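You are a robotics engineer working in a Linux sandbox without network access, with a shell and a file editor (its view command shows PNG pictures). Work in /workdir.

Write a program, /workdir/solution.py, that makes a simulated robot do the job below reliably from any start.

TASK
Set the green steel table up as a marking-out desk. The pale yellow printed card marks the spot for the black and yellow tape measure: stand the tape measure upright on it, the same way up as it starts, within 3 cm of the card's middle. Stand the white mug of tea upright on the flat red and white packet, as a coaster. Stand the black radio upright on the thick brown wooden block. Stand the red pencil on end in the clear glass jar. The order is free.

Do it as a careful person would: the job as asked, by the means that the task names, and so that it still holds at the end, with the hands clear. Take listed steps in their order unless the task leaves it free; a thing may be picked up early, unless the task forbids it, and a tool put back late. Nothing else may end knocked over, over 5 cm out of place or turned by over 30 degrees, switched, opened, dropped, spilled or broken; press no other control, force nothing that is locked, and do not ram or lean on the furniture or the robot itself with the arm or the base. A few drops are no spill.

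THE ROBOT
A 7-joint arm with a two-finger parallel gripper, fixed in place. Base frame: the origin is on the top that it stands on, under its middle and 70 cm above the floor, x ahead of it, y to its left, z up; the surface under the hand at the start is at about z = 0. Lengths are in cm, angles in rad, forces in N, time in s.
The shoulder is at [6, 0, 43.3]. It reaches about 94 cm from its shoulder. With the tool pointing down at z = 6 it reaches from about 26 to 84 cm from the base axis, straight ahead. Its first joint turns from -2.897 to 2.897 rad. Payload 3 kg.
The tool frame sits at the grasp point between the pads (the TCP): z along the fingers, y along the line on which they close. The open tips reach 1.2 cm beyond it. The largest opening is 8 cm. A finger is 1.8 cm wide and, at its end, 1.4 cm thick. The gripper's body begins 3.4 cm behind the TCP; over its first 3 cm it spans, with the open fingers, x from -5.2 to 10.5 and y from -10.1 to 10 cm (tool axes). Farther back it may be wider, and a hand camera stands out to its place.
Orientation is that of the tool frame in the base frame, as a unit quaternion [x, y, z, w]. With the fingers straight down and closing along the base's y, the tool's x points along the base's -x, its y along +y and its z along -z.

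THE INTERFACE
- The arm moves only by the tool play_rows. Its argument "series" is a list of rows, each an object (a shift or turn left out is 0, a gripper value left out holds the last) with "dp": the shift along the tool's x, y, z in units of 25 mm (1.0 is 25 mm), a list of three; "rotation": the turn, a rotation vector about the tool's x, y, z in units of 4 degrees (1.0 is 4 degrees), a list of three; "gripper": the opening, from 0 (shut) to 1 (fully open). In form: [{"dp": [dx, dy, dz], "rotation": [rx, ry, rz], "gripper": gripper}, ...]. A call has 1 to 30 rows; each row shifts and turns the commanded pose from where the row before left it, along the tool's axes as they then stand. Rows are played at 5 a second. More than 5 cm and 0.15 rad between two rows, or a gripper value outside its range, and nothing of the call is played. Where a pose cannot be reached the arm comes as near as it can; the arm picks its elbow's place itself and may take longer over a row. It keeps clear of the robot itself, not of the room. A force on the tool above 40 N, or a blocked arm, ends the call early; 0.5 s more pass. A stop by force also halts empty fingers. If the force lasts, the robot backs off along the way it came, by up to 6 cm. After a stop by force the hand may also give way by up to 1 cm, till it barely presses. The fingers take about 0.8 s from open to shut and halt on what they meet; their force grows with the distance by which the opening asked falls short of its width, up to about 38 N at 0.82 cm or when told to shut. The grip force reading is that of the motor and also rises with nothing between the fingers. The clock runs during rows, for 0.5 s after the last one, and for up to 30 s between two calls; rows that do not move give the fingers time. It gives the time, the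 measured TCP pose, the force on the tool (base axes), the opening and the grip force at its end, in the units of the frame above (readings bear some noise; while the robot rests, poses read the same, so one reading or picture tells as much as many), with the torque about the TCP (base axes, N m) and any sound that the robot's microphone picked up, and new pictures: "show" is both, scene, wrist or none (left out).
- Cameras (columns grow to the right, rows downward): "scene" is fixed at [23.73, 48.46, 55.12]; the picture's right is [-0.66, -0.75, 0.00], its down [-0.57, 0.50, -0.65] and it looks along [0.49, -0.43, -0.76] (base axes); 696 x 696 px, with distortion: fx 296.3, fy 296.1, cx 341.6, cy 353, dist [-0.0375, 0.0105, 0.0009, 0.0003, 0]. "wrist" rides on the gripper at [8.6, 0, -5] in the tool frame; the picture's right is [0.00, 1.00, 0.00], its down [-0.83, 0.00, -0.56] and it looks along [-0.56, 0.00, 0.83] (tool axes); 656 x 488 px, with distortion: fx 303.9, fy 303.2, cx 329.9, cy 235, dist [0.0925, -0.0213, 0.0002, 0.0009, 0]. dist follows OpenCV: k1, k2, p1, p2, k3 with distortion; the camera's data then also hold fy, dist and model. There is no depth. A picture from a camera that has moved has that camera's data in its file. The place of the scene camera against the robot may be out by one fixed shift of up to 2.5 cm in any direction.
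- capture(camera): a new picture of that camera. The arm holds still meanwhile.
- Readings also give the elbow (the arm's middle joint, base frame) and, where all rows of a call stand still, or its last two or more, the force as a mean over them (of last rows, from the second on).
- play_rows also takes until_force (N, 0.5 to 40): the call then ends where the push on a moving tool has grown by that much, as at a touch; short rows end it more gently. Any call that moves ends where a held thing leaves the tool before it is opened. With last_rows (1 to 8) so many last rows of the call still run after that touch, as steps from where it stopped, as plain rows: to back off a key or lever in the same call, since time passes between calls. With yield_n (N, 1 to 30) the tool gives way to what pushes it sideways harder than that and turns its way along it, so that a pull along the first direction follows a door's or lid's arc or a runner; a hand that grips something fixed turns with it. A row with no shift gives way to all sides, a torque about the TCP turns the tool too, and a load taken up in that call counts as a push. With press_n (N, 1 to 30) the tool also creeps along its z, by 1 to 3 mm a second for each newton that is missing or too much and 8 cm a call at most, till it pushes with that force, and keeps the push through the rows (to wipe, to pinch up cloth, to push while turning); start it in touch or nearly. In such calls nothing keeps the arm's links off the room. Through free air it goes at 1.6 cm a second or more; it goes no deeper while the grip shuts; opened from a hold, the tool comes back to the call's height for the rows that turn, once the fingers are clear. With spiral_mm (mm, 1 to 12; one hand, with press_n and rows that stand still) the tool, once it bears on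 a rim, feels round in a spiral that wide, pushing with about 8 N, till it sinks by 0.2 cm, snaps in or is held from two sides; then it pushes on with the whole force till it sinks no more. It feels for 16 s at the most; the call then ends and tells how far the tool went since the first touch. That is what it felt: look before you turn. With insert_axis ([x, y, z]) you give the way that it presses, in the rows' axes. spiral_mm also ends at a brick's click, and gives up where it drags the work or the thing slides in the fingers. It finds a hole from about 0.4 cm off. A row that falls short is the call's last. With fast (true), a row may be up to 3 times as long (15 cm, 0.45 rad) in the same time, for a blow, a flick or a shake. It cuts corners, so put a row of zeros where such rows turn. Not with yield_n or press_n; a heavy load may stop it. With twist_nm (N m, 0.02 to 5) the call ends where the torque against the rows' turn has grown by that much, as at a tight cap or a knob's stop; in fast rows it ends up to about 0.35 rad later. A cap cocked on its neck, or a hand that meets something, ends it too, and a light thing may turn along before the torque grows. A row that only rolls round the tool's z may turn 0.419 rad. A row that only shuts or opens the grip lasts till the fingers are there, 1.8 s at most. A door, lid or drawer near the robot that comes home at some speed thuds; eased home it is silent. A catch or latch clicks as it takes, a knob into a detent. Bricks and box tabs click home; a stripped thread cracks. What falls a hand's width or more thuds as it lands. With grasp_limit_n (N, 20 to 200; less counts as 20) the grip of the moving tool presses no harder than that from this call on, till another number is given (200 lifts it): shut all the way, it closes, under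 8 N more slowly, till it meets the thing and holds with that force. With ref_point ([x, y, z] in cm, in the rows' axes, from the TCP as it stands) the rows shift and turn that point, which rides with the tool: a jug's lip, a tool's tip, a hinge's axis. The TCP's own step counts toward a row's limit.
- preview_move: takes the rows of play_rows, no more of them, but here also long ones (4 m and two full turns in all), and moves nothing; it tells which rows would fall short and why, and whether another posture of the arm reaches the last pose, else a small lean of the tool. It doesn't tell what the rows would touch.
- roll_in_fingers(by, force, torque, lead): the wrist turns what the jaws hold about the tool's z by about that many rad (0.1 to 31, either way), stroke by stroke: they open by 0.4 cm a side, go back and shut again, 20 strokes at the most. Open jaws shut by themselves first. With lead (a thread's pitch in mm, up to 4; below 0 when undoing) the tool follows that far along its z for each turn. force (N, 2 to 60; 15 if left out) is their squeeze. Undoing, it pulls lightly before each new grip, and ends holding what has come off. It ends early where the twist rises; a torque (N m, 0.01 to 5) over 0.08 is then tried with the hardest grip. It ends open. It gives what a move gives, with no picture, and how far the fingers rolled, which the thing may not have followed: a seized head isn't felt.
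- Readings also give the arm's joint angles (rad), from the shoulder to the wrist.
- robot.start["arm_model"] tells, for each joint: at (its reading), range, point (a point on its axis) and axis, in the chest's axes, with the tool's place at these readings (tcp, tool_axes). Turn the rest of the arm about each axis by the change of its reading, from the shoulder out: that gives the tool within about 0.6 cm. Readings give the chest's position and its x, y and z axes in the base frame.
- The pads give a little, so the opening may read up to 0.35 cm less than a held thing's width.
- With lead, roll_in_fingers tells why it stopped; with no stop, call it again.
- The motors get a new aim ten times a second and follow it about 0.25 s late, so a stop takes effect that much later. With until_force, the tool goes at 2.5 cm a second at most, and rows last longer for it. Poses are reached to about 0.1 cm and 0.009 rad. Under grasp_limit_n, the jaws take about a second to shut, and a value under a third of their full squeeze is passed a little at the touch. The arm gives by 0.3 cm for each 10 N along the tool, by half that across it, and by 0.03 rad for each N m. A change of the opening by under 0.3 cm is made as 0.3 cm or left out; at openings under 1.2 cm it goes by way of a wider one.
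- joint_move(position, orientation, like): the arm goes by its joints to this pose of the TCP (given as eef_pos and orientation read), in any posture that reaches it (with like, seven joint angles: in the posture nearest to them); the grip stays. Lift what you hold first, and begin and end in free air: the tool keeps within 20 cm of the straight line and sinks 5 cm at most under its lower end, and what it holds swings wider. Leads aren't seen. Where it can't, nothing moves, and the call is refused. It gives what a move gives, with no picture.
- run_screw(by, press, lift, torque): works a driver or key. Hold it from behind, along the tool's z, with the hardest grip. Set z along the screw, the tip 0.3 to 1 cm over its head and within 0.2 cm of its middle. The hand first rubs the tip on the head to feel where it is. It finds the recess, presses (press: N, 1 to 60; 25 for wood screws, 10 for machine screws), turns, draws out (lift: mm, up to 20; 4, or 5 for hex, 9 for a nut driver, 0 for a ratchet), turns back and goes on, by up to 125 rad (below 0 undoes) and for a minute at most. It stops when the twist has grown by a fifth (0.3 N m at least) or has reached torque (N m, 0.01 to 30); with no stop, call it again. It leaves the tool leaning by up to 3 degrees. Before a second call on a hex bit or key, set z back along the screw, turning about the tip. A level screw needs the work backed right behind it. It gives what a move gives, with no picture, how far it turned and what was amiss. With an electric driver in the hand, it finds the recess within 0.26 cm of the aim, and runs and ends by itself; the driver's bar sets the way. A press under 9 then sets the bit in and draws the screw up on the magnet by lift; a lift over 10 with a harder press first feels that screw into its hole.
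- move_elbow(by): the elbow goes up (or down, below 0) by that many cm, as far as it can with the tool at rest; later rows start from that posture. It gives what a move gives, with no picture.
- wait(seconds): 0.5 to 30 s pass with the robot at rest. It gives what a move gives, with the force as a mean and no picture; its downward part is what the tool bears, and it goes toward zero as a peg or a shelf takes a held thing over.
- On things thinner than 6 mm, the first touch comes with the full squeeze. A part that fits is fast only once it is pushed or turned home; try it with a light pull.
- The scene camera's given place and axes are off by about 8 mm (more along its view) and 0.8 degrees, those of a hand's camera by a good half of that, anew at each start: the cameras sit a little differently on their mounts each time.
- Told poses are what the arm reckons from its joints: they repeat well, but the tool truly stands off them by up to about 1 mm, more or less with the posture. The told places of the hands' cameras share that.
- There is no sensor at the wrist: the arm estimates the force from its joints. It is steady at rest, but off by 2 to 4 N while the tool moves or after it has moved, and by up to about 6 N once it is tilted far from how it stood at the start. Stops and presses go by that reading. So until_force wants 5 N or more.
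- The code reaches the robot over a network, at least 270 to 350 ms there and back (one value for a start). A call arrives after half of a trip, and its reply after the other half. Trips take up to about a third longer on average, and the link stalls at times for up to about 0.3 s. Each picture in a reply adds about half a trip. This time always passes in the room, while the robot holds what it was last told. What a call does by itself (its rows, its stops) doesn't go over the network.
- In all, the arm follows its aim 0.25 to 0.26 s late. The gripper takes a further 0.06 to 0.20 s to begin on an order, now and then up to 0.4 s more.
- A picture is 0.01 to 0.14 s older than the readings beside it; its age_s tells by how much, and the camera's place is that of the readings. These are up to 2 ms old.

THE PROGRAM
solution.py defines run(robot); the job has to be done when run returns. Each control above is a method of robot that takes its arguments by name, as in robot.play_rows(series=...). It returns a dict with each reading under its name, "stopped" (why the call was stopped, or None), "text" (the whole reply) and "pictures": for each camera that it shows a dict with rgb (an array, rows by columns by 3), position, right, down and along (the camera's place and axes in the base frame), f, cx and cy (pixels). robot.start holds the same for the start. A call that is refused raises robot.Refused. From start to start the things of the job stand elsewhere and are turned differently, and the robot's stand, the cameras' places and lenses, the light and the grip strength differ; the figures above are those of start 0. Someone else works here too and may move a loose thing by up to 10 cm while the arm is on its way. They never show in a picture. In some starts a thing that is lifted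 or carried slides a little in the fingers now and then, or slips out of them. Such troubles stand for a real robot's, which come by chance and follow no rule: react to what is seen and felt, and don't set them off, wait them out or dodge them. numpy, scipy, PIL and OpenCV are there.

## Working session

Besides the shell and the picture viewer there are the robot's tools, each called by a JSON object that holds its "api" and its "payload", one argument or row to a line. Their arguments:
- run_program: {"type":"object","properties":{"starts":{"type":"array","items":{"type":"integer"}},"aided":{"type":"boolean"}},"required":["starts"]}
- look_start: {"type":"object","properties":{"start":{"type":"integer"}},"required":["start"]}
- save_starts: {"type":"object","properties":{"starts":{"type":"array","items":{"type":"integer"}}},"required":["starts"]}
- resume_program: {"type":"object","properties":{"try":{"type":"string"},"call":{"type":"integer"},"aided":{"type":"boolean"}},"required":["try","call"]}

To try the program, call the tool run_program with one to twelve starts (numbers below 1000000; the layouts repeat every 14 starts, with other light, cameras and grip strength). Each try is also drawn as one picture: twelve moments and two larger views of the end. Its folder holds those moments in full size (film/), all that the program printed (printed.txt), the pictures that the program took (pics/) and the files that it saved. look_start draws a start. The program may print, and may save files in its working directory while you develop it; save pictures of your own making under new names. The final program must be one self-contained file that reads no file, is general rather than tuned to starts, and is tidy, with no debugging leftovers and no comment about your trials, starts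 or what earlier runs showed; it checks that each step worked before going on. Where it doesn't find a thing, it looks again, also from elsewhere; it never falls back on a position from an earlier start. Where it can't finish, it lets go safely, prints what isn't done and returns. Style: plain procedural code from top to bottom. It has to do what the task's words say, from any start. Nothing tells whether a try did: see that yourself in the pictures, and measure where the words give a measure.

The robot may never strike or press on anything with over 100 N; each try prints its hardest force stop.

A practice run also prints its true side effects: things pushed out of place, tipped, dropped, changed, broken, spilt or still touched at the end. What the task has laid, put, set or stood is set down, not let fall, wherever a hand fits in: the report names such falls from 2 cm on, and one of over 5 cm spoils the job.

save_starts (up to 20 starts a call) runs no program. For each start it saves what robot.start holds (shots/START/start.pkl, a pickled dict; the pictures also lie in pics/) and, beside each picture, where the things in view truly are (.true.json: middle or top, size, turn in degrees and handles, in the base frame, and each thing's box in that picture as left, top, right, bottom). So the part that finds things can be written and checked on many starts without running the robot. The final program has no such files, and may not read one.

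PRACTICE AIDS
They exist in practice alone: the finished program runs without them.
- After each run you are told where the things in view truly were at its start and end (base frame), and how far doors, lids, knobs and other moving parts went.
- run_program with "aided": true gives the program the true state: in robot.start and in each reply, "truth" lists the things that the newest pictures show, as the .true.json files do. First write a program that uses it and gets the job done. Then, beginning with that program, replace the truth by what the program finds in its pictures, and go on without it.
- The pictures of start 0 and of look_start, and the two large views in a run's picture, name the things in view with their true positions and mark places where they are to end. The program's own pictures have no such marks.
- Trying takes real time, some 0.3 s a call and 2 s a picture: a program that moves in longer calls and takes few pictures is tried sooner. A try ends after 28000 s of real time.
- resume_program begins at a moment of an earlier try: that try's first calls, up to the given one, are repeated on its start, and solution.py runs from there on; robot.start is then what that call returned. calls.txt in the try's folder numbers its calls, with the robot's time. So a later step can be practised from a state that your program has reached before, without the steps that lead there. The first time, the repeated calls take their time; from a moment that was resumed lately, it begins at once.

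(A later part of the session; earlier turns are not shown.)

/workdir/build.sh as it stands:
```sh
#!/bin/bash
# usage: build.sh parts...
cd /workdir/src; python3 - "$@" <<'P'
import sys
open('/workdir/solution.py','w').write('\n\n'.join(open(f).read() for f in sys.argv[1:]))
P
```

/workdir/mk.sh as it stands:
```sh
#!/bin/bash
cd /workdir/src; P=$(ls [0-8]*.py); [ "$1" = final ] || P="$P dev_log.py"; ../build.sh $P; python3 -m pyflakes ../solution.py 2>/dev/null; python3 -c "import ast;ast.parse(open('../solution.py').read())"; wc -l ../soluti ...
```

{"api": "run_program", "payload": {
  "starts": [302,191,287,280,282,285]
}}

```text
start 302: the program ran to its end; ended at 137 s after 54 calls; force stops 0; side effects: none; picture: runs/046_start302/film.png
truly, at the start (base frame, cm): tape measure middle [43.5, -46.8, 3.3], turned 0.0 degrees; job card middle [46.4, -33.1, 0.0], turned 154.0 degrees; mug middle [44.4, -57.1, 4.8], turned -3.0 degrees; disc packet middle [66.6, -54.9, 1.3], turned -130.0 degrees; radio middle [40.0, 7.6, 9.6], turned -41.0 degrees; timber offcut middle [69.6, 7.0, 3.0], turned 112.0 degrees; carpenter pencil middle [62.3, -35.7, 0.4], turned 45.0 degrees; brush jar top [56.2, -18.1, 0.4], turned -65.0 degrees
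truly, at the end (base frame, cm): tape measure middle [43.5, -46.8, 3.3], turned 0.0 degrees; job card middle [46.4, -33.1, 0.0], turned 154.0 degrees; mug middle [44.4, -57.1, 4.8], turned -3.0 degrees; disc packet middle [66.6, -54.9, 1.3], turned -130.0 degrees; radio middle [40.0, 7.6, 9.6], turned -41.0 degrees; timber offcut middle [69.6, 7.0, 3.0], turned 112.0 degrees; carpenter pencil middle [56.1, -19.3, 5.6], turned -97.0 degrees; brush jar middle [56.2, -18.1, 4.5], turned -65.0 degrees; radio tuning knob middle [44.0, -2.8, 5.6], turned to 0.0 degrees (shut 0.0, open 270.0); radio volume knob middle [40.5, 0.3, 5.6], turned to 0.0 degrees (shut 0.0, open 270.0)
truly, parts that move: radio tuning knob turns from 0 (shut) to 270 (open) degrees: 0 at the start, 0 to 0 on the way, 0 at the end; radio volume knob turns from 0 (shut) to 270 (open) degrees: 0 at the start, 0 to 0 on the way, 0 at the end

start 191: the program ran to its end; ended at 202 s after 68 calls; force stops 0; side effects: none; picture: runs/046_start191/film.png
truly, at the start (base frame, cm): tape measure middle [47.5, -58.7, 3.3], turned 0.0 degrees; job card middle [48.0, -51.8, 0.0], turned 0.0 degrees; mug middle [62.2, -63.9, 4.8], turned -144.0 degrees; disc packet middle [73.2, -48.3, 1.3], turned -47.0 degrees; radio middle [40.6, 1.4, 9.6], turned -79.0 degrees; timber offcut middle [69.5, -15.7, 3.0], turned -74.0 degrees; carpenter pencil middle [46.5, -42.2, 0.4], turned 173.0 degrees; brush jar top [51.6, -25.2, 0.4], turned 55.0 degrees; radio tuning knob middle [37.5, -9.3, 5.6], turned to 0.0 degrees (shut 0.0, open 270.0); brush jar middle [51.6, -25.2, 4.5], turned 55.0 degrees; radio volume knob middle [36.6, -4.7, 5.6], turned to 0.0 degrees (shut 0.0,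 open 270.0)
truly, at the end (base frame, cm): tape measure middle [47.5, -58.7, 3.3], turned 0.0 degrees; job card middle [48.0, -51.8, 0.0], turned 0.0 degrees; mug middle [62.2, -63.9, 4.8], turned -144.0 degrees; disc packet middle [73.2, -48.3, 1.3], turned -47.0 degrees; radio middle [40.6, 1.4, 9.6], turned -79.0 degrees; timber offcut middle [69.5, -15.7, 3.0], turned -74.0 degrees; carpenter pencil middle [51.5, -25.3, 5.9], turned 45.0 degrees; brush jar top [51.7, -25.1, 0.4], turned 55.0 degrees; brush jar middle [51.7, -25.1, 4.5], turned 55.0 degrees; radio tuning knob middle [37.5, -9.3, 5.6], turned to 0.0 degrees (shut 0.0, open 270.0); radio volume knob middle [36.6, -4.7, 5.6], turned to 0.0 degrees (shut 0.0, open 270.0)
truly, parts that move: radio tuning knob turns from 0 (shut) to 270 (open) degrees: 0 at the start, 0 to 0 on the way, 0 at the end; radio volume knob turns from 0 (shut) to 270 (open) degrees: 0 at the start, 0 to 0 on the way, 0 at the end

start 287: the program ran to its end; ended at 198 s after 74 calls; force stops 0; side effects: none; picture: runs/046_start287/film.png
truly, at the start (base frame, cm): tape measure middle [15.0, -26.5, 3.3], turned -45.0 degrees; job card middle [61.1, -15.1, 0.0], turned 168.0 degrees; mug middle [33.6, -37.8, 4.8], turned 117.0 degrees; disc packet middle [45.1, -24.2, 1.3], turned 77.0 degrees; radio middle [60.0, 32.4, 9.6], turned 129.0 degrees; timber offcut middle [88.2, 7.7, 3.0], turned -45.0 degrees; carpenter pencil middle [53.6, 15.7, 0.4], turned -101.0 degrees; brush jar top [62.6, 9.4, 0.4], turned -108.0 degrees; brush jar middle [62.6, 9.4, 4.5], turned -108.0 degrees
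truly, at the end (base frame, cm): tape measure middle [15.0, -26.5, 3.3], turned -45.0 degrees; job card middle [61.1, -15.1, 0.0], turned 168.0 degrees; mug middle [33.6, -37.8, 4.8], turned 117.0 degrees; disc packet middle [45.1, -24.2, 1.3], turned 77.0 degrees; radio middle [60.0, 32.4, 9.6], turned 129.0 degrees; timber offcut middle [88.2, 7.7, 3.0], turned -45.0 degrees; carpenter pencil middle [62.6, 9.1, 5.9], turned -103.0 degrees; brush jar top [62.7, 9.4, 0.4], turned -108.0 degrees; brush jar middle [62.7, 9.4, 4.5], turned -108.0 degrees

start 280: the program ran to its end; ended at 105 s after 40 calls; force stops 0; side effects: none; picture: runs/046_start280/film.png
truly, at the start (base frame, cm): tape measure middle [36.1, -13.2, 3.3], turned -45.0 degrees; job card middle [38.6, 11.3, 0.0], turned -102.0 degrees; mug middle [46.8, -5.3, 4.8], turned 98.0 degrees; disc packet middle [57.6, 7.4, 1.3], turned 50.0 degrees; radio middle [64.3, 43.2, 9.6], turned -45.0 degrees; timber offcut middle [86.1, 19.7, 3.0], turned -45.0 degrees; carpenter pencil middle [49.1, 18.6, 0.4], turned 153.0 degrees; brush jar top [66.4, 16.5, 0.4], turned 6.0 degrees
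truly, at the end (base frame, cm): tape measure middle [36.1, -13.2, 3.3], turned -45.0 degrees; job card middle [38.6, 11.3, 0.0], turned -102.0 degrees; mug middle [46.8, -5.3, 4.8], turned 98.0 degrees; disc packet middle [57.6, 7.4, 1.3], turned 50.0 degrees; radio middle [64.3, 43.2, 9.6], turned -45.0 degrees; timber offcut middle [86.1, 19.7, 3.0], turned -45.0 degrees; carpenter pencil middle [67.1, 15.7, 5.9], turned -59.0 degrees; brush jar top [66.4, 16.5, 0.4], turned 6.0 degrees; brush jar middle [66.4, 16.5, 4.5], turned 6.0 degrees; radio tuning knob middle [67.7, 32.5, 5.6], turned to 0.0 degrees (shut 0.0, open 270.0); radio volume knob middle [64.4, 35.8, 5.6], turned to 0.0 degrees (shut 0.0, open 270.0)
truly, parts that move: radio volume knob turns from 0 (shut) to 270 (open) degrees: 0 at the start, 0 to 0 on the way, 0 at the end; radio tuning knob turns from 0 (shut) to 270 (open) degrees: 0 at the start, 0 to 0 on the way, 0 at the end

start 282: the program ran to its end; ended at 101 s after 40 calls; force stops 0; side effects: none; picture: runs/046_start282/film.png
truly, at the start (base frame, cm): tape measure middle [90.4, -3.7, 3.3], turned 45.0 degrees; job card middle [74.0, 11.5, 0.0], turned -9.0 degrees; mug middle [86.6, 2.8, 4.8], turned -139.0 degrees; disc packet middle [79.8, 30.5, 1.3], turned 150.0 degrees; radio middle [25.2, 28.0, 9.6], turned 123.0 degrees; timber offcut middle [48.1, 60.2, 3.0], turned 96.0 degrees; carpenter pencil middle [62.7, 34.3, 0.4], turned 88.0 degrees; brush jar top [64.7, 45.9, 0.4], turned -133.0 degrees; long timber middle [28.2, -19.9, 1.3], turned 46.0 degrees; long timber middle [39.5, -31.2, 1.3], turned 46.0 degrees; long timber middle [16.9, -8.6, 1.3], turned 46.0 degrees
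truly, at the end (base frame, cm): tape measure middle [90.4, -3.7, 3.3], turned 45.0 degrees; job card middle [74.0, 11.5, 0.0], turned -9.0 degrees; mug middle [86.6, 2.8, 4.8], turned -139.0 degrees; disc packet middle [79.8, 30.5, 1.3], turned 150.0 degrees; radio middle [25.2, 28.0, 9.6], turned 123.0 degrees; timber offcut middle [48.1, 60.2, 3.0], turned 96.0 degrees; carpenter pencil middle [64.6, 46.0, 5.9], turned -41.0 degrees; brush jar top [64.8, 45.9, 0.4], turned -133.0 degrees; brush jar middle [64.8, 45.9, 4.5], turned -133.0 degrees
truly, parts that move: radio volume knob turns from 0 (shut) to 270 (open) degrees: 0 at the start, 0 to 0 on the way, 0 at the end; radio tuning knob turns from 0 (shut) to 270 (open) degrees: 0 at the start, 0 to 0 on the way, 0 at the end

start 285: the program ran to its end; ended at 101 s after 36 calls; force stops 0; side effects: none; picture: runs/046_start285/film.png
truly, at the start (base frame, cm): tape measure middle [47.2, 16.6, 3.3], turned 0.0 degrees; job card middle [27.0, 30.7, 0.0], turned 92.0 degrees; mug middle [31.8, 10.3, 4.8], turned 14.0 degrees; disc packet middle [43.8, 37.6, 1.3], turned -118.0 degrees; radio middle [15.0, 75.9, 9.6], turned 0.0 degrees; timber offcut middle [47.0, 74.7, 3.0], turned 0.0 degrees; carpenter pencil middle [25.6, 43.9, 0.4], turned 165.0 degrees; brush jar top [38.5, 54.9, 0.4], turned 178.0 degrees; brush jar middle [38.5, 54.9, 4.5], turned 178.0 degrees; radio volume knob middle [20.2, 70.8, 5.6], turned to 0.0 degrees (shut 0.0, open 270.0); radio tuning knob middle [24.9, 70.8, 5.6], turned to 0.0 degrees (shut 0.0, open 270.0)
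truly, at the end (base frame, cm): tape measure middle [47.2, 16.6, 3.3], turned 0.0 degrees; job card middle [27.0, 30.7, 0.0], turned 92.0 degrees; mug middle [31.8, 10.3, 4.8], turned 14.0 degrees; disc packet middle [43.8, 37.6, 1.3], turned -118.0 degrees; radio middle [15.0, 75.9, 9.6], turned 0.0 degrees; timber offcut middle [47.0, 74.7, 3.0], turned 0.0 degrees; carpenter pencil middle [37.3, 55.1, 5.7], turned 157.0 degrees; brush jar top [38.5, 54.9, 0.4], turned 178.0 degrees; brush jar middle [38.5, 54.9, 4.5], turned 178.0 degrees; radio tuning knob middle [24.9, 70.8, 5.6], turned to 0.0 degrees (shut 0.0, open 270.0); radio volume knob middle [20.2, 70.8, 5.6], turned to 0.0 degrees (shut 0.0, open 270.0)
truly, parts that move: radio volume knob turns from 0 (shut) to 270 (open) degrees: 0 at the start, 0 to 0 on the way, 0 at the end; radio tuning knob turns from 0 (shut) to 270 (open) degrees: 0 at the start, 0 to 0 on the way, 0 at the end
```

```bash
cd /workdir && ./mk.sh && python3 rep.py 046 | cut -c1-1200; sed -n '/CORRUPT/,/JOB pencil/p' runs/046_start285/dev.txt | cut -c1-200 | tail -32
```

```text
1649 ../solution.py
191 : pencil->jar c3.5 CORRUPT 20 true ax[-0.26  0.   -0.97] far NOCARRY dz7.84 ANEW None len16 dz-0.19 FAIL | pencil->jar c3.6 nopick FAIL | pencil->jar c4.6 CORRUPT 14 true ax[-0.  0. -1.] far SWUNG ax[-0.03  0.   -1.  ] NOCARRY dz12.51 ANEW jar len0 dz-0.05 OK |
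280 : pencil->jar c3.5 CORRUPT -20 true ax[-0.26  0.   -0.97] near SWUNG ax[-0.33  0.   -0.95] NOCARRY dz12.56 ANEW jar len0 dz-0.02 OK |
282 : pencil->jar c4.6 {track pencil UNSURE q0.46 s1.36 (62.7 34.2 0.0 y88)} CORRUPT -20 true ax[ 0.26 -0.   -0.97] far SWUNG ax[ 0.26 -0.   -0.97] NOCARRY dz12.56 ANEW jar len0 dz0.08 OK |
285 : pencil->jar c3.4 CORRUPT -30 true ax[-0.26  0.   -0.97] near SWUNG ax[-0.36  0.   -0.93] NOCARRY dz12.56 ANEW jar len0 dz0.03 OK |
287 : PLAN NONE of 0 pencil->None c2.6 dz0.03 FAIL | PLAN NONE of 0 pencil->None c1.6 dz0.01 FAIL | pencil->jar c4.4 CORRUPT 14 true ax[-0.26  0.   -0.97] far SWUNG ax[-0.26  0.   -0.97] NOCARRY dz12.61 ANEW jar len0 dz-0.15 OK |
302 : pencil->jar c3.8 CORRUPT -30 true ax[-0.26  0.   -0.97] near [#21 play_ 19  t47 [65.64, -32.37, 5.76] F [0.9, 0.3, 0.9] gap 0.0 stopped in row 8: the held thing left the tool] NOCARRY dz-4.28 LOST pencil LOST pencil FAIL | pencil->jar c3.8 nopick FAIL | pencil->jar c3.4 CORRUPT -20 true ax[-0.26  0.   -0.97] near SWUNG ax[-0.19  0.   -0.98] NOCARRY dz12.54 ANEW jar len0 dz0.21 OK |
CORRUPT -30 true ax[-0.26  0.   -0.97] near
   #23 play_ 19  t55 [21.1, 45.12, 14.97] F [-2.0, 2.1, -1.3] gap 1.22 q [1.3, 0.4, -0.1, 2.4, -0.7, 0.4, -1.0]
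   #24 play_ 25  t60 [31.26, 46.76, 19.06] F [-1.8, 0.8, -2.6] gap 1.22 q [0.1, 0.7, 0.8, 2.2, 0.4, 0.7, -2.2]
   #25 play_ 25  t66 [39.27, 54.27, 22.59] F [-2.0, 0.9, -1.8] gap 1.22 q [-0.1, 1.4, 1.0, 1.7, 0.8, 1.2, -2.4]
   #26 play_ 1 both t67 [39.25, 54.25, 22.6] F [-2.7, 1.3, -2.8] gap 1.22 q [-0.1, 1.4, 1.0, 1.7, 0.8, 1.2, -2.4]
  track jar sure q0.63 s0.53 (38.6 54.3 0.0 y0)
SWUNG ax[-0.36  0.   -0.93]
CARRY pencil->jar False dz 12.56
ANEW jar len0
   #27 play_ 3  t70 [39.18, 54.24, 23.79] F [-3.1, 1.5, -2.2] gap 1.22 q [-0.1, 1.4, 1.0, 1.7, 0.8, 1.2, -2.4]
   #28 play_ 19  t75 [39.63, 54.05, 26.2] F [-0.7, -0.4, -2.4] gap 1.22 q [0.2, 1.1, 0.9, 1.4, 0.3, 1.5, -2.1]
   #29 play_ 1 both t76 [39.63, 54.04, 26.2] F [-0.7, -0.4, -2.5] gap 1.22 q [0.2, 1.1, 0.9, 1.4, 0.3, 1.5, -2.1]
  track jar sure q0.70 s0.78 (38.4 54.4 0.0 y0)
   #30 play_ 17  t83 [39.46, 54.14, 13.12] F [-3.3, 0.5, -0.6] gap 1.22 q [0.3, 1.4, 0.8, 1.2, 0.2, 1.5, -2.2]
   #31 play_ 30  t88 [39.51, 54.22, 10.69] F [-2.3, -0.3, 0.5] gap 1.22 q [0.3, 1.4, 0.7, 1.1, 0.2, 1.5, -2.2] stopped in row 19: the force on the tool changed by as much as was asked
CARRY pencil->jar True dz 0.03
   #32 play_ 3  t90 [39.42, 54.16, 10.7] F [-1.4, -0.7, -1.1] gap 2.91 q [0.3, 1.4, 0.7, 1.2, 0.2, 1.5, -2.2]
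   #33 play_ 7  t92 [41.75, 53.53, 14.09] F [-3.0, 0.3, -3.0] gap 2.91 q [0.3, 1.4, 0.8, 1.1, 0.2, 1.5, -2.2]
   #34 play_ 17  t97 [48.63, 50.18, 39.96] F [-2.1, 0.0, -1.6] gap 2.91 q [0.2, 1.1, 0.9, 1.0, 0.3, 1.9, -1.9]
   #35 joint 0  t99 [40.64, 52.97, 39.99] F [0.0, 0.0, -0.3] gap 2.91 q [1.0, 0.3, 0.0, 1.8, -0.2, 1.1, -1.5]
   #36 play_ 1 both t100 [40.64, 52.98, 39.99] F [0.1, -0.2, -0.7] gap 2.91 q [1.0, 0.3, 0.0, 1.8, -0.2, 1.1, -1.5]
  LOCATE pencil True (36.1 55.6 5.9 y180)
  track pencil sure q0.00 s0.00 (36.1 55.6 5.9 y180)
JOB pencil try 1 in_place True cpu 9
```

```bash
cd /workdir && sed -n '/CORRUPT 20/,/JOB pencil/p' runs/046_start191/dev.txt | cut -c1-220 | head -16; echo; grep -E 'PLAN|JOB|track pencil|LOCATE' runs/046_start287/dev.txt | cut -c1-160
```

```text
CORRUPT 20 true ax[-0.26  0.   -0.97] far
   #21 play_ 19  t51 [42.02, -41.7, 14.92] F [-0.2, -2.2, -2.3] gap 1.22 q [-0.9, 0.5, 0.1, 2.3, 0.6, 0.2, -1.3]
   #22 play_ 24  t57 [48.21, -33.61, 19.93] F [-1.1, -0.4, 1.8] gap 1.22 q [-0.1, 0.7, -0.4, 1.8, -0.2, 1.2, -0.6]
   #23 play_ 24  t62 [52.6, -24.66, 22.86] F [-0.7, -2.2, 3.5] gap 1.22 q [0.2, 1.1, -0.5, 1.4, -0.6, 2.0, -0.7]
   #24 play_ 1 both t63 [52.61, -24.66, 22.87] F [-1.0, -2.2, 3.4] gap 1.22 q [0.2, 1.1, -0.5, 1.4, -0.6, 2.0, -0.7]
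  track jar sure q1.20 s1.00 (51.7 -25.1 0.0 y0)
   #25 play_ 14  t68 [52.66, -24.57, 18.05] F [-0.5, -1.9, 3.0] gap 1.22 q [0.1, 1.2, -0.4, 1.3, -0.6, 2.0, -0.7] stopped in row 9: the force on the tool changed by as much as was asked
CARRY pencil->jar False dz 7.84
ANEW None len16
   #26 play_ 9  t73 [52.67, -24.52, 23.44] F [-0.6, -0.3, 2.4] gap 1.22 q [0.2, 1.1, -0.5, 1.4, -0.6, 2.0, -0.7]
   #27 play_ 19  t78 [50.74, -32.1, 21.64] F [0.2, 0.7, 3.2] gap 1.22 q [-0.0, 0.7, -0.4, 1.8, -0.5, 1.3, -0.7]
   #28 play_ 19  t83 [47.59, -39.47, 15.17] F [1.1, 0.1, 0.5] gap 1.2 q [-0.6, 0.6, -0.2, 2.1, -0.0, 0.5, -1.2]
   #29 play_ 1 both t84 [47.6, -39.47, 15.19] F [0.8, 0.2, 0.6] gap 1.2 q [-0.6, 0.6, -0.2, 2.1, -0.0, 0.5, -1.2]
   #30 play_ 13  t90 [47.54, -39.55, 4.26] F [-0.6, -1.1, 5.6] gap 1.22 q [-0.6, 0.8, -0.1, 2.0, 0.0, 0.4, -1.2]
   #31 play_ 30  t95 [47.51, -39.54, 1.39] F [-0.9, -0.5, 1.4] gap 1.22 q [-0.6, 0.9, -0.1, 1.9, 0.0, 0.3, -1.2] stopped in row 21: the force on the tool changed by as much as was asked
   #32 play_ 1 both t96 [47.52, -39.56, 1.4] F [-0.5, -0.8, 0.6] gap 1.22 q [-0.6, 0.9, -0.1, 1.9, 0.0, 0.3, -1.2]

  LOCATE radio True (59.9 32.4 0.0 y129)
  LOCATE block True (88.3 7.6 0.0 y135)
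  LOCATE packet True (45.1 -24.3 0.0 y77)
  LOCATE mug True (34.3 -39.5 0.0 y117)
  LOCATE tape True (14.9 -26.6 0.0 y135)
  LOCATE card True (61.1 -15.1 0.0 y168)
  LOCATE pencil True (53.6 15.7 0.0 y-101)
  LOCATE jar True (62.7 9.3 0.0 y0)
PLAN NONE of 0
PLAN pencil->None c2.6 g[2.5 0.  1.8] ax[ 0.  0. -1.] lift0 place(49.1 5.2 1.8 y159)
  track pencil sure q1.00 s1.89 (53.6 15.7 0.0 y-101)
  track pencil sure q1.00 s1.12 (53.6 15.7 0.0 y-101)
  track pencil sure q1.00 s0.83 (53.6 15.7 0.0 y-100)
  LOCATE pencil True (52.4 13.1 0.0 y-98)
  track pencil sure q0.34 s2.00 (52.4 13.1 0.0 y-98)
JOB pencil try 1 in_place False cpu 10
PLAN NONE of 0
PLAN pencil->None c1.6 g[0.  0.  1.8] ax[ 0.  0. -1.] lift0 place(48.4 5.1 1.8 y162)
  track pencil sure q1.00 s2.00 (52.4 13.1 0.0 y-98)
  track pencil sure q1.00 s1.31 (52.4 13.1 0.0 y-98)
  track pencil sure q1.00 s0.83 (52.4 13.1 0.0 y-98)
  LOCATE pencil True (51.1 9.2 0.0 y-97)
  track pencil sure q0.54 s2.00 (51.1 9.2 0.0 y-97)
JOB pencil try 2 in_place False cpu 14
PLAN pencil->jar c4.4 g[4.7 0.  1.6] ax[-0.26  0.   -0.97] lift11 place(62.4 8.2 10.6 y75)
  track pencil sure q1.00 s1.00 (51.0 9.3 0.0 y-97)
  track pencil sure q1.00 s1.00 (51.0 9.3 0.0 y-97)
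  track pencil sure q0.96 s1.00 (51.1 9.6 0.0 y-97)
  LOCATE pencil True (63.2 9.2 5.8 y63)
  track pencil sure q0.00 s0.00 (63.2 9.2 5.8 y63)
JOB pencil try 3 in_place True cpu 17
```

{"api": "run_program", "payload": {
  "starts": [308,309,310,311,312,313,314,315,316,317,318,319]
}}

```text
start 308: the program ran to its end; ended at 345 s after 125 calls; force stops 0; side effects: none; picture: runs/047_start308/film.png
truly, at the start (base frame, cm): tape measure middle [36.1, -13.2, 3.3], turned -45.0 degrees; job card middle [38.6, 11.3, 0.0], turned -102.0 degrees; mug middle [46.8, -5.3, 4.8], turned 98.0 degrees; disc packet middle [57.6, 7.4, 1.3], turned 50.0 degrees; radio middle [64.3, 43.1, 9.6], turned -45.0 degrees; timber offcut middle [86.1, 19.7, 3.0], turned -45.0 degrees; carpenter pencil middle [49.1, 18.6, 0.4], turned 153.0 degrees; brush jar top [66.4, 16.5, 0.4], turned 6.0 degrees; brush jar middle [66.4, 16.5, 4.5], turned 6.0 degrees
truly, at the end (base frame, cm): tape measure middle [38.7, 11.4, 3.4], turned 3.0 degrees; job card middle [38.6, 11.3, 0.0], turned -102.0 degrees; mug middle [56.7, 9.2, 7.2], turned 126.0 degrees; disc packet middle [57.6, 7.4, 1.2], turned 50.0 degrees; radio middle [86.8, 19.9, 15.6], turned -46.0 degrees; timber offcut middle [86.1, 19.7, 3.0], turned -45.0 degrees; carpenter pencil middle [66.6, 16.3, 5.9], turned -35.0 degrees; brush jar top [66.4, 16.5, 0.4], turned 6.0 degrees; brush jar middle [66.4, 16.5, 4.5], turned 6.0 degrees; radio volume knob middle [86.8, 12.6, 11.6], turned to 0.0 degrees (shut 0.0, open 270.0); radio tuning knob middle [90.0, 9.2, 11.6], turned to 0.0 degrees (shut 0.0, open 270.0)
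truly, parts that move: radio volume knob turns from 0 (shut) to 270 (open) degrees: 0 at the start, 0 to 0 on the way, 0 at the end; radio tuning knob turns from 0 (shut) to 270 (open) degrees: 0 at the start, 0 to 0 on the way, 0 at the end

start 309: the program ran to its end; ended at 345 s after 124 calls; force stops 0; side effects: none; picture: runs/047_start309/film.png
truly, at the start (base frame, cm): tape measure middle [32.1, -64.9, 3.3], turned 0.0 degrees; job card middle [51.3, -39.7, 0.0], turned 2.0 degrees; mug middle [62.7, -58.4, 4.8], turned 34.0 degrees; disc packet middle [44.7, -27.4, 1.3], turned 177.0 degrees; radio middle [36.6, 10.7, 9.6], turned -65.0 degrees; timber offcut middle [62.8, -3.1, 3.0], turned 81.0 degrees; carpenter pencil middle [25.8, -28.3, 0.4], turned -14.0 degrees; brush jar top [35.0, -13.2, 0.4], turned 62.0 degrees; radio tuning knob middle [36.0, -0.4, 5.6], turned to 0.0 degrees (shut 0.0, open 270.0); brush jar middle [35.0, -13.2, 4.5], turned 62.0 degrees; radio volume knob middle [34.1, 3.8, 5.6], turned to 0.0 degrees (shut 0.0, open 270.0)
truly, at the end (base frame, cm): tape measure middle [51.3, -39.9, 3.4], turned 32.0 degrees; job card middle [51.3, -39.7, 0.0], turned 2.0 degrees; mug middle [45.4, -25.9, 7.2], turned 57.0 degrees; disc packet middle [44.7, -27.4, 1.2], turned 177.0 degrees; radio middle [63.5, -3.1, 15.6], turned -99.0 degrees; timber offcut middle [62.8, -3.1, 3.0], turned 81.0 degrees; carpenter pencil middle [35.1, -13.4, 5.9], turned 120.0 degrees; brush jar top [35.0, -13.2, 0.4], turned 62.0 degrees; radio tuning knob middle [56.8, -12.0, 11.6], turned to 0.0 degrees (shut 0.0, open 270.0); radio volume knob middle [57.5, -7.4, 11.6], turned to 0.0 degrees (shut 0.0, open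 270.0); brush jar middle [35.0, -13.2, 4.5], turned 62.0 degrees
truly, parts that move: radio tuning knob turns from 0 (shut) to 270 (open) degrees: 0 at the start, 0 to 0 on the way, 0 at the end; radio volume knob turns from 0 (shut) to 270 (open) degrees: 0 at the start, 0 to 0 on the way, 0 at the end

start 310: the program ran to its end; ended at 490 s after 169 calls; force stops 1, the hardest at 40 N; side effects: none; picture: runs/047_start310/film.png
truly, at the start (base frame, cm): tape measure middle [90.4, -3.7, 3.3], turned 45.0 degrees; job card middle [74.0, 11.5, 0.0], turned -9.0 degrees; mug middle [86.6, 2.8, 4.8], turned -139.0 degrees; disc packet middle [79.8, 30.5, 1.3], turned 150.0 degrees; radio middle [25.2, 28.0, 9.6], turned 123.0 degrees; timber offcut middle [48.1, 60.2, 3.0], turned 96.0 degrees; carpenter pencil middle [62.7, 34.3, 0.4], turned 88.0 degrees; brush jar top [64.7, 45.9, 0.4], turned -133.0 degrees; long timber middle [28.2, -19.9, 1.3], turned 46.0 degrees; radio volume knob middle [26.7, 35.1, 5.6], turned to 0.0 degrees (shut 0.0, open 270.0)
truly, at the end (base frame, cm): tape measure middle [74.0, 11.7, 3.4], turned 96.0 degrees; job card middle [74.0, 11.5, 0.0], turned -9.0 degrees; mug middle [78.7, 28.9, 7.2], turned -119.0 degrees; disc packet middle [79.8, 30.5, 1.2], turned 150.0 degrees; radio middle [47.6, 60.2, 15.6], turned 95.0 degrees; timber offcut middle [48.1, 60.2, 3.0], turned 96.0 degrees; carpenter pencil middle [64.7, 45.9, 5.9], turned -31.0 degrees; brush jar top [64.7, 45.9, 0.4], turned -133.0 degrees; brush jar middle [64.7, 45.9, 4.5], turned -133.0 degrees
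truly, parts that move: radio volume knob turns from 0 (shut) to 270 (open) degrees: 0 at the start, 0 to 0 on the way, 0 at the end; radio tuning knob turns from 0 (shut) to 270 (open) degrees: 0 at the start, 0 to 0 on the way, 0 at the end

start 311: the program ran to its end; ended at 406 s after 136 calls; force stops 0; side effects: none; picture: runs/047_start311/film.png
truly, at the start (base frame, cm): tape measure middle [84.1, -10.9, 3.3], turned 45.0 degrees; job card middle [67.3, 8.3, 0.0], turned 53.0 degrees; mug middle [86.2, 9.4, 4.8], turned -49.0 degrees; disc packet middle [72.3, 30.9, 1.3], turned -155.0 degrees; radio middle [22.7, 23.7, 9.6], turned -98.0 degrees; timber offcut middle [39.5, 57.8, 3.0], turned -14.0 degrees; carpenter pencil middle [55.2, 17.5, 0.4], turned 92.0 degrees; brush jar top [55.6, 35.3, 0.4], turned -29.0 degrees; brush jar middle [55.6, 35.3, 4.5], turned -29.0 degrees; radio tuning knob middle [16.3, 14.6, 5.6], turned to 0.0 degrees (shut 0.0, open 270.0)
truly, at the end (base frame, cm): tape measure middle [67.5, 8.4, 3.4], turned 53.0 degrees; job card middle [67.3, 8.3, 0.0], turned 53.0 degrees; mug middle [73.4, 29.7, 7.2], turned -39.0 degrees; disc packet middle [72.3, 30.9, 1.2], turned -155.0 degrees; radio middle [39.6, 58.2, 15.6], turned -15.0 degrees; timber offcut middle [39.5, 57.8, 3.0], turned -14.0 degrees; carpenter pencil middle [55.6, 35.6, 5.9], turned 97.0 degrees; brush jar top [55.6, 35.4, 0.4], turned -28.0 degrees; radio tuning knob middle [47.8, 50.7, 11.6], turned to 0.0 degrees (shut 0.0, open 270.0); brush jar middle [55.6, 35.4, 4.5], turned -28.0 degrees; radio volume knob middle [43.3, 51.9, 11.6], turned to 0.0 degrees (shut 0.0, open 270.0)
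truly, parts that move: radio tuning knob turns from 0 (shut) to 270 (open) degrees: 0 at the start, 0 to 0 on the way, 0 at the end; radio volume knob turns from 0 (shut) to 270 (open) degrees: 0 at the start, 0 to 0 on the way, 0 at the end

start 312: the program ran to its end; ended at 421 s after 149 calls; force stops 0; side effects: none; picture: runs/047_start312/film.png
truly, at the start (base frame, cm): tape measure middle [54.4, -58.4, 3.3], turned 0.0 degrees; job card middle [47.7, -41.0, 0.0], turned -91.0 degrees; mug middle [75.3, -59.6, 4.8], turned 124.0 degrees; disc packet middle [62.5, -38.2, 1.3], turned -86.0 degrees; radio middle [41.9, 12.1, 9.6], turned -174.0 degrees; timber offcut middle [74.1, -5.2, 3.0], turned 105.0 degrees; carpenter pencil middle [39.2, -19.7, 0.4], turned 80.0 degrees; brush jar top [57.6, -15.2, 0.4], turned 83.0 degrees; brush jar middle [57.6, -15.2, 4.5], turned 83.0 degrees
truly, at the end (base frame, cm): tape measure middle [47.9, -40.9, 3.4], turned -1.0 degrees; job card middle [47.7, -41.0, 0.0], turned -91.0 degrees; mug middle [62.1, -36.1, 7.2], turned 112.0 degrees; disc packet middle [62.5, -38.2, 1.2], turned -86.0 degrees; radio middle [73.7, -5.7, 15.6], turned 106.0 degrees; timber offcut middle [74.1, -5.2, 3.0], turned 105.0 degrees; carpenter pencil middle [57.4, -14.7, 5.9], turned 117.0 degrees; brush jar top [57.6, -15.2, 0.4], turned 83.0 degrees; brush jar middle [57.6, -15.2, 4.5], turned 83.0 degrees; radio tuning knob middle [75.9, 5.2, 11.6], turned to 159.9 degrees (shut 0.0, open 270.0)
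truly, parts that move: radio volume knob turns from 0 (shut) to 270 (open) degrees: 0 at the start, 0 to 0 on the way, 0 at the end; radio tuning knob turns from 0 (shut) to 270 (open) degrees: 159.9 at the start, 159.9 to 159.9 on the way, 159.9 at the end

start 313: the program ran to its end; ended at 342 s after 127 calls; force stops 0; side effects: none; picture: runs/047_start313/film.png
truly, at the start (base frame, cm): tape measure middle [47.2, 16.6, 3.3], turned 0.0 degrees; job card middle [27.0, 30.7, 0.0], turned 92.0 degrees; mug middle [31.8, 10.3, 4.8], turned 14.0 degrees; disc packet middle [43.8, 37.6, 1.3], turned -118.0 degrees; radio middle [15.0, 75.9, 9.6], turned 0.0 degrees; timber offcut middle [47.0, 74.7, 3.0], turned 0.0 degrees; carpenter pencil middle [25.6, 43.9, 0.4], turned 165.0 degrees; brush jar top [38.5, 54.9, 0.4], turned 178.0 degrees; brush jar middle [38.5, 54.9, 4.5], turned 178.0 degrees
truly, at the end (base frame, cm): tape measure middle [27.0, 30.8, 3.4], turned 32.0 degrees; job card middle [27.0, 30.7, 0.0], turned 91.0 degrees; mug middle [45.9, 38.5, 7.2], turned 18.0 degrees; disc packet middle [43.8, 37.6, 1.2], turned -118.0 degrees; radio middle [47.3, 74.1, 15.6], turned -1.0 degrees; timber offcut middle [47.0, 74.7, 3.0], turned 0.0 degrees; carpenter pencil middle [38.6, 55.4, 5.9], turned 76.0 degrees; brush jar top [38.5, 54.9, 0.4], turned 178.0 degrees; radio volume knob middle [52.4, 68.9, 11.6], turned to 0.0 degrees (shut 0.0, open 270.0); brush jar middle [38.5, 54.9, 4.5], turned 178.0 degrees; radio tuning knob middle [57.1, 68.9, 11.6], turned to 0.0 degrees (shut 0.0, open 270.0)
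truly, parts that move: radio volume knob turns from 0 (shut) to 270 (open) degrees: 0 at the start, 0 to 0 on the way, 0 at the end; radio tuning knob turns from 0 (shut) to 270 (open) degrees: 0 at the start, 0 to 0 on the way, 0 at the end

start 314: the program ran to its end; ended at 361 s after 137 calls; force stops 0; side effects: none; picture: runs/047_start314/film.png
truly, at the start (base frame, cm): tape measure middle [76.3, -8.0, 3.3], turned 45.0 degrees; job card middle [72.9, 15.9, 0.0], turned 43.0 degrees; mug middle [90.6, 11.7, 4.8], turned 172.0 degrees; disc packet middle [81.4, 31.9, 1.3], turned 45.0 degrees; radio middle [30.1, 32.9, 9.6], turned -41.0 degrees; timber offcut middle [42.7, 55.9, 3.0], turned -19.0 degrees; carpenter pencil middle [63.1, 25.7, 0.4], turned 168.0 degrees; brush jar top [61.3, 39.2, 0.4], turned -66.0 degrees; radio volume knob middle [30.7, 25.6, 5.6], turned to 0.0 degrees (shut 0.0, open 270.0); radio tuning knob middle [34.2, 22.5, 5.6], turned to 0.0 degrees (shut 0.0, open 270.0)
truly, at the end (base frame, cm): tape measure middle [72.9, 16.0, 3.4], turned 58.0 degrees; job card middle [72.9, 15.9, 0.0], turned 43.0 degrees; mug middle [79.6, 32.3, 7.2], turned -178.0 degrees; disc packet middle [81.4, 31.9, 1.2], turned 45.0 degrees; radio middle [43.0, 56.4, 15.6], turned -19.0 degrees; timber offcut middle [42.7, 55.9, 3.0], turned -19.0 degrees; carpenter pencil middle [61.3, 39.2, 5.9], turned -24.0 degrees; brush jar top [61.3, 39.2, 0.4], turned -66.0 degrees; radio tuning knob middle [50.7, 48.2, 11.6], turned to 0.0 degrees (shut 0.0, open 270.0); radio volume knob middle [46.3, 49.8, 11.6], turned to 0.0 degrees (shut 0.0, open 270.0); brush jar middle [61.3, 39.2, 4.5], turned -66.0 degrees
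truly, parts that move: radio volume knob turns from 0 (shut) to 270 (open) degrees: 0 at the start, 0 to 0 on the way, 0 at the end; radio tuning knob turns from 0 (shut) to 270 (open) degrees: 0 at the start, 0 to 0 on the way, 0 at the end

start 315: the program ran to its end; ended at 348 s after 130 calls; force stops 0; side effects: none; picture: runs/047_start315/film.png
truly, at the start (base frame, cm): tape measure middle [15.0, -26.5, 3.3], turned -45.0 degrees; job card middle [61.1, -15.1, 0.0], turned 168.0 degrees; mug middle [33.6, -37.9, 4.8], turned 117.0 degrees; disc packet middle [45.0, -24.3, 1.3], turned 77.0 degrees; radio middle [60.0, 32.3, 9.6], turned 128.0 degrees; timber offcut middle [88.2, 7.6, 3.0], turned -45.0 degrees; carpenter pencil middle [53.6, 15.7, 0.4], turned -101.0 degrees; brush jar top [62.6, 9.3, 0.4], turned -108.0 degrees; brush jar middle [62.6, 9.3, 4.5], turned -108.0 degrees
truly, at the end (base frame, cm): tape measure middle [60.9, -15.0, 3.4], turned -12.0 degrees; job card middle [61.1, -15.1, 0.0], turned 168.0 degrees; mug middle [44.0, -22.8, 7.2], turned 137.0 degrees; disc packet middle [45.0, -24.3, 1.2], turned 77.0 degrees; radio middle [89.1, 6.3, 15.6], turned 133.0 degrees; timber offcut middle [88.2, 7.6, 3.0], turned -45.0 degrees; carpenter pencil middle [63.0, 9.5, 5.9], turned 105.0 degrees; brush jar top [62.6, 9.4, 0.4], turned -108.0 degrees; brush jar middle [62.6, 9.4, 4.5], turned -108.0 degrees

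start 316: the program ran to its end; ended at 333 s after 121 calls; force stops 0; side effects: none; picture: runs/047_start316/film.png
truly, at the start (base frame, cm): tape measure middle [43.5, -46.8, 3.3], turned 0.0 degrees; job card middle [46.4, -33.1, 0.0], turned 154.0 degrees; mug middle [44.4, -57.1, 4.8], turned -3.0 degrees; disc packet middle [66.6, -54.9, 1.3], turned -130.0 degrees; radio middle [40.0, 7.6, 9.6], turned -41.0 degrees; timber offcut middle [69.6, 7.0, 3.0], turned 112.0 degrees; carpenter pencil middle [62.3, -35.7, 0.4], turned 45.0 degrees; brush jar top [56.2, -18.1, 0.4], turned -65.0 degrees; radio tuning knob middle [44.0, -2.8, 5.6], turned to 0.0 degrees (shut 0.0, open 270.0); brush jar middle [56.2, -18.1, 4.5], turned -65.0 degrees; radio volume knob middle [40.5, 0.3, 5.6], turned to 0.0 degrees (shut 0.0, open 270.0)
truly, at the end (base frame, cm): tape measure middle [46.4, -33.1, 3.4], turned 4.0 degrees; job card middle [46.4, -33.1, 0.0], turned 154.0 degrees; mug middle [68.0, -54.1, 7.2], turned 25.0 degrees; disc packet middle [66.6, -54.9, 1.2], turned -130.0 degrees; radio middle [70.0, 7.2, 15.6], turned -68.0 degrees; timber offcut middle [69.6, 7.0, 3.0], turned 112.0 degrees; carpenter pencil middle [56.1, -17.8, 5.9], turned -90.0 degrees; brush jar top [56.2, -18.1, 0.4], turned -65.0 degrees; radio tuning knob middle [69.0, -3.9, 11.6], turned to 0.0 degrees (shut 0.0, open 270.0); brush jar middle [56.2, -18.1, 4.5], turned -65.0 degrees; radio volume knob middle [67.2, 0.5, 11.6], turned to 0.0 degrees (shut 0.0, open 270.0)
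truly, parts that move: radio tuning knob turns from 0 (shut) to 270 (open) degrees: 0 at the start, 0 to 0 on the way, 0 at the end; radio volume knob turns from 0 (shut) to 270 (open) degrees: 0 at the start, 0 to 0 on the way, 0 at the end

start 317: the program ran to its end; ended at 335 s after 119 calls; force stops 0; side effects: none; picture: runs/047_start317/film.png
truly, at the start (base frame, cm): tape measure middle [47.5, -58.7, 3.3], turned 0.0 degrees; job card middle [48.0, -51.8, 0.0], turned 0.0 degrees; mug middle [62.2, -63.9, 4.8], turned -144.0 degrees; disc packet middle [73.2, -48.3, 1.3], turned -47.0 degrees; radio middle [40.6, 1.4, 9.6], turned -79.0 degrees; timber offcut middle [69.5, -15.7, 3.0], turned -74.0 degrees; carpenter pencil middle [46.5, -42.2, 0.4], turned 173.0 degrees; brush jar top [51.6, -25.2, 0.4], turned 55.0 degrees; brush jar middle [51.6, -25.2, 4.5], turned 55.0 degrees; radio tuning knob middle [37.5, -9.3, 5.6], turned to 0.0 degrees (shut 0.0, open 270.0)
truly, at the end (base frame, cm): tape measure middle [48.1, -51.7, 3.4], turned 0.0 degrees; job card middle [48.0, -51.8, 0.0], turned 0.0 degrees; mug middle [72.2, -49.3, 7.2], turned -133.0 degrees; disc packet middle [73.2, -48.3, 1.2], turned -47.0 degrees; radio middle [70.1, -15.6, 15.6], turned -75.0 degrees; timber offcut middle [69.5, -15.7, 3.0], turned -74.0 degrees; carpenter pencil middle [51.9, -25.0, 5.9], turned 33.0 degrees; brush jar top [51.6, -25.2, 0.4], turned 55.0 degrees; radio volume knob middle [66.5, -22.0, 11.6], turned to 0.0 degrees (shut 0.0, open 270.0); radio tuning knob middle [67.8, -26.5, 11.6], turned to 0.0 degrees (shut 0.0, open 270.0); brush jar middle [51.6, -25.2, 4.5], turned 55.0 degrees
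truly, parts that move: radio tuning knob turns from 0 (shut) to 270 (open) degrees: 0 at the start, 0 to 0 on the way, 0 at the end; radio volume knob turns from 0 (shut) to 270 (open) degrees: 0 at the start, 0 to 0 on the way, 0 at the end

start 318: the program ran to its end; ended at 336 s after 121 calls; force stops 0; side effects: none; picture: runs/047_start318/film.png
truly, at the start (base frame, cm): tape measure middle [48.1, -31.5, 3.3], turned 0.0 degrees; job card middle [52.7, -60.4, 0.0], turned -66.0 degrees; mug middle [70.7, -49.1, 4.8], turned -144.0 degrees; disc packet middle [70.4, -31.1, 1.3], turned -129.0 degrees; radio middle [43.5, 0.2, 9.6], turned -15.0 degrees; timber offcut middle [77.5, 0.0, 3.0], turned 0.0 degrees; carpenter pencil middle [51.7, -21.5, 0.4], turned 73.0 degrees; long timber middle [-4.0, -34.0, 1.3], turned 1.0 degrees; long timber middle [-4.0, -50.0, 1.3], turned 1.0 degrees
truly, at the end (base frame, cm): tape measure middle [52.7, -60.4, 3.4], turned -21.0 degrees; job card middle [52.7, -60.4, 0.0], turned -66.0 degrees; mug middle [69.1, -32.5, 7.2], turned -128.0 degrees; disc packet middle [70.4, -31.1, 1.2], turned -129.0 degrees; radio middle [77.5, 0.7, 15.6], turned -1.0 degrees; timber offcut middle [77.5, 0.0, 3.0], turned 0.0 degrees; carpenter pencil middle [66.9, -14.3, 5.9], turned -82.0 degrees; brush jar top [66.7, -14.3, 0.4], turned -28.0 degrees; radio volume knob middle [82.6, -4.5, 11.6], turned to 0.0 degrees (shut 0.0, open 270.0); brush jar middle [66.7, -14.3, 4.5], turned -28.0 degrees; radio tuning knob middle [87.3, -4.6, 11.6], turned to 0.0 degrees (shut 0.0, open 270.0)
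truly, parts that move: radio volume knob turns from 0 (shut) to 270 (open) degrees: 0 at the start, 0 to 0 on the way, 0 at the end; radio tuning knob turns from 0 (shut) to 270 (open) degrees: 0 at the start, 0 to 0 on the way, 0 at the end

start 319: the program ran to its end; ended at 366 s after 125 calls; force stops 0; side effects: none; picture: runs/047_start319/film.png
truly, at the start (base frame, cm): tape measure middle [42.3, -42.5, 3.3], turned 0.0 degrees; job card middle [45.0, -37.0, 0.0], turned 0.0 degrees; mug middle [65.7, -54.1, 4.8], turned 86.0 degrees; disc packet middle [62.6, -26.3, 1.3], turned 117.0 degrees; radio middle [35.4, 4.0, 9.6], turned 157.0 degrees; timber offcut middle [63.7, 12.7, 3.0], turned 81.0 degrees; carpenter pencil middle [50.6, -19.0, 0.4], turned -59.0 degrees; brush jar top [39.0, -23.0, 0.4], turned -125.0 degrees; brush jar middle [39.0, -23.0, 4.5], turned -125.0 degrees
truly, at the end (base frame, cm): tape measure middle [45.0, -37.0, 3.4], turned 0.0 degrees; job card middle [45.0, -37.0, 0.0], turned 0.0 degrees; mug middle [69.0, -24.0, 7.2], turned 122.0 degrees; disc packet middle [69.0, -25.7, 1.2], turned 113.0 degrees; radio middle [64.4, 12.4, 15.6], turned -101.0 degrees; timber offcut middle [63.7, 12.7, 3.0], turned 81.0 degrees; carpenter pencil middle [38.3, -23.1, 5.9], turned 15.0 degrees; brush jar top [39.0, -23.0, 0.4], turned -125.0 degrees; brush jar middle [39.0, -23.0, 4.5], turned -125.0 degrees; radio tuning knob middle [57.5, 3.7, 11.6], turned to 0.0 degrees (shut 0.0, open 270.0)
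truly, parts that move: radio volume knob turns from 0 (shut) to 270 (open) degrees: 0 at the start, 0 to 0 on the way, 0 at the end; radio tuning knob turns from 0 (shut) to 270 (open) degrees: 0 at the start, 0 to 0 on the way, 0 at the end
```

```bash
cd /workdir; python3 rep.py 047 | cut -c1-900; cat runs/047_start*/printed.txt
```

```text
308 : pencil->jar c3.5 dz0.01 OK | mug->packet c1.8 dz0.16 OK | radio->block c3.2 dz-0.36 OK | tape->card c0.8 dz-0.06 OK |
309 : pencil->jar c4.5 dz0.60 OK | tape->card c0.5 dz0.00 OK | mug->packet c2.1 dz0.25 OK | radio->block c2.0 dz-0.29 OK |
310 : pencil->jar c4.6 dz0.11 OK | mug->packet c3.4 SLID dz-2.49 FAIL | mug->packet c2.8 [#71 play_ 4  t230 [81.75, 14.99, 12.02] F [1.5, -0.6, 1.6] gap 0.0 stopped in row 4: the held thing left the tool] NOCARRY dz2.32 LOST mug LOST mug [#72 play_ 17  t230 [81.76, 14.99, 12.95] F [0.0, -1.1, -2.5] gap 0.0 stopped in row 1: the held thing left the tool] FAIL | mug->packet c2.3 dz0.18 OK | radio->block c1.8 dz-0.23 [#121 play_ 3  t378 [47.99, 60.11, 22.78] F [0.4, 0.2, -0.5] gap 2.14 stopped in row 1: the force on the tool passed its limit at 40 N (the readings are from after the stop) stops so far: 1, ] OK | tape->card c6.4 [#136 play_ 7  t418 [89.21, -5.13, 6.15] F [-0.3, 0.2, -0.2] gap 6.25 out of reach, approached as far as the arm can: row 4 (row 4: the arm is stretched; short by 0.7 cm and 0.0 rad) stops so] nopick FAIL | tape->card c6.5 dz-0.07 OK |
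311 : pencil->jar c3.6 [#26 play_ 21  t85 [55.56, 24.51, 6.13] F [1.0, -0.8, 0.3] gap 0.0 stopped in row 10: the held thing left the tool] NOCARRY dz-4.43 LOST pencil LOST pencil FAIL | pencil->jar c4.8 dz0.04 OK | mug->packet c1.8 {track(side) radio sure q0.68 s0.73 (22.9 23.3 0.0 y83)} dz0.30 OK | radio->block c4.8 dz-0.41 OK | tape->card c0.8 dz0.00 OK |
312 : {LOCATE tape False} pencil->jar c3.7 {track(side) tape sure q0.78 s0.62 (53.4 -59.0 0.0 y127)} NOCARRY dz10.56 ANEW jar len0 dz-0.12 {track(side) tape sure q0.60 s1.89 (54.3 -59.0 0.0 y145)} OK | PLAN NONE of 0 mug->None c7.0 {track(side) tape sure q0.77 s1.72 (54.4 -58.7 0.0 y177)} nopick FAIL | PLAN NONE of 0 mug->None c7.0 dz0.00 FAIL | mug->packet c7.4 dz0.21 OK | radio->block c1.6 dz-0.18 OK | tape->card c0.6 dz-0.09 OK |
313 : {LOCATE mug False} pencil->jar c3.5 dz0.15 OK | radio->block c6.2 dz-0.44 OK | tape->card c0.5 dz-0.04 OK | mug->packet c3.5 dz0.29 OK |
314 : pencil->jar c6.2 dz0.04 OK | mug->packet c6.6 dz0.56 OK | radio->block c0.7 dz-0.24 OK | tape->card c0.4 dz0.00 OK |
315 : radio->block c3.5 dz0.17 OK | pencil->jar c6.4 dz0.13 OK | mug->packet c1.8 dz0.26 OK | tape->card c1.2 {track(side) mug UNSURE q0.41 s1.00 (45.2 -24.0 2.5 y-157)} {track(side) packet UNSURE q0.92 s0.72 (45.1 -24.2 0.0 y77)} {track(side) mug UNSURE q0.51 s1.02 (45.2 -24.0 2.5 y-157)} dz0.09 OK | {track(side) mug UNSURE q0.49 s1.00 (45.2 -24.0 2.5 y-157)}
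316 : pencil->jar c3.8 dz0.07 OK | mug->packet c2.5 dz0.35 OK | radio->block c1.6 dz-0.24 OK | tape->card c0.5 dz-0.02 OK |
317 : pencil->jar c3.4 dz-0.36 OK | mug->packet c4.5 dz0.12 OK | radio->block c1.8 dz-0.18 OK | tape->card c0.4 dz-0.03 OK |
318 : radio->block c1.2 dz-0.33 OK | pencil->jar c5.2 dz-0.19 OK | mug->packet c2.5 dz0.20 OK | tape->card c0.7 dz-0.02 OK |
319 : pencil->jar c5.3 {track(side) radio sure q0.69 s0.81 (35.3 3.7 0.0 y157)} {track(side) packet UNSURE q0.09 s0.69 (62.6 -26.3 0.0 y27)} dz-0.06 {track(side) packet sure q0.23 s1.83 (69.0 -25.6 0.0 y23)} OK | mug->packet c2.6 SLID dz-2.50 FAIL | mug->packet c1.8 dz0.58 OK | radio->block c3.8 dz-0.33 OK | tape->card c0.4 dz-0.04 OK |
```

```bash
cd /workdir && for f in $(ls -tr *.py); do printf "%s: " $f; head -1 $f | cut -c1-110; done | grep '#' | tail -70; ls
```

```text
t19.py: # false-alarm test of tracking on the recorded views
u3.py: # true poses vs displaced beliefs
u5.py: # outcome of track() for right and displaced beliefs
rep.py: # compact report of dev.txt for a run
u17.py: # Monte Carlo: pencil lying at random spots between its origin and the jar
u53.py: # colour rules on many start pictures
u48.py: # best false card per single look, with the true card hidden from the search
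lib.py: # loads the parts into one namespace (dev)
u66.py: # slide estimator on the pictures taken while a thing is held
u82.py: # scene-only: true score against the best look-alike nearby, for all things
u88.py: # pivot of the held pencil, from the wrist view
u90.py: # standing vs lying scores for looks with the pencil near / in the jar
u92.py: # round limits: true standing scores at the focus looks, and synthetic lying pencils by the jar
u93.py: # has_swung on all logged looks with the pencil in the hand
build.sh
cal.py
colours.pkl
data.py
devlib.py
ds
ex.py
fix2.npy
geo.py
lib.py
meas.py
mk.sh
mont.py
mounts.pkl
o0.txt
o1.txt
o2.txt
pics
rep.py
runs
shots
solution.py
src
src_v1
src_v2
src_v3
src_v4
src_v5
src_v6
src_v7
src_v8
src_v9
start0
t1.py
t10.py
t11.py
t12.py
t13.py
t14.py
t15.py
t16.py
t17.py
t18.py
t19.py
t2.py
t3.py
t4.py
t5.py
t6.py
t7.py
t8.py
t9.py
tab.py
tplan.py
u1.py
u10.py
u11.py
u12.py
u13.py
u14.py
u15.py
u16.py
u17.py
u18.py
u19.py
u2.py
u20.py
u21.py
u22.py
u23.py
u24.py
u25.py
u26.py
u27.py
u28.py
u29.py
u3.pkl
u3.py
u30.py
u31.py
u32.py
u33.py
u34.py
u35.py
u4.py
u40.py
u41.py
u42.py
u43.py
u44.py
u45.py
u46.py
u47.py
u48.py
u49.py
u5.py
u50.py
u51.py
u52.py
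u53.py
u54.py
u55.py
u56.py
u57.py
u58.py
u59.py
u6.py
u60.py
u61.py
u62.py
u63.py
u64.py
u65.py
u66.py
u67.py
u68.py
u69.py
u7.py
u70.py
u71.py
u72.py
u73.py
u74.py
u75.py
u76.py
u77.py
u78.py
u79.py
u8.py
u80.py
u81.py
u82.py
u83.py
u84.py
u85.py
u86.py
u87.py
u88.py
u89.py
u9.py
u90.py
u91.py
u92.py
u93.py
v
```

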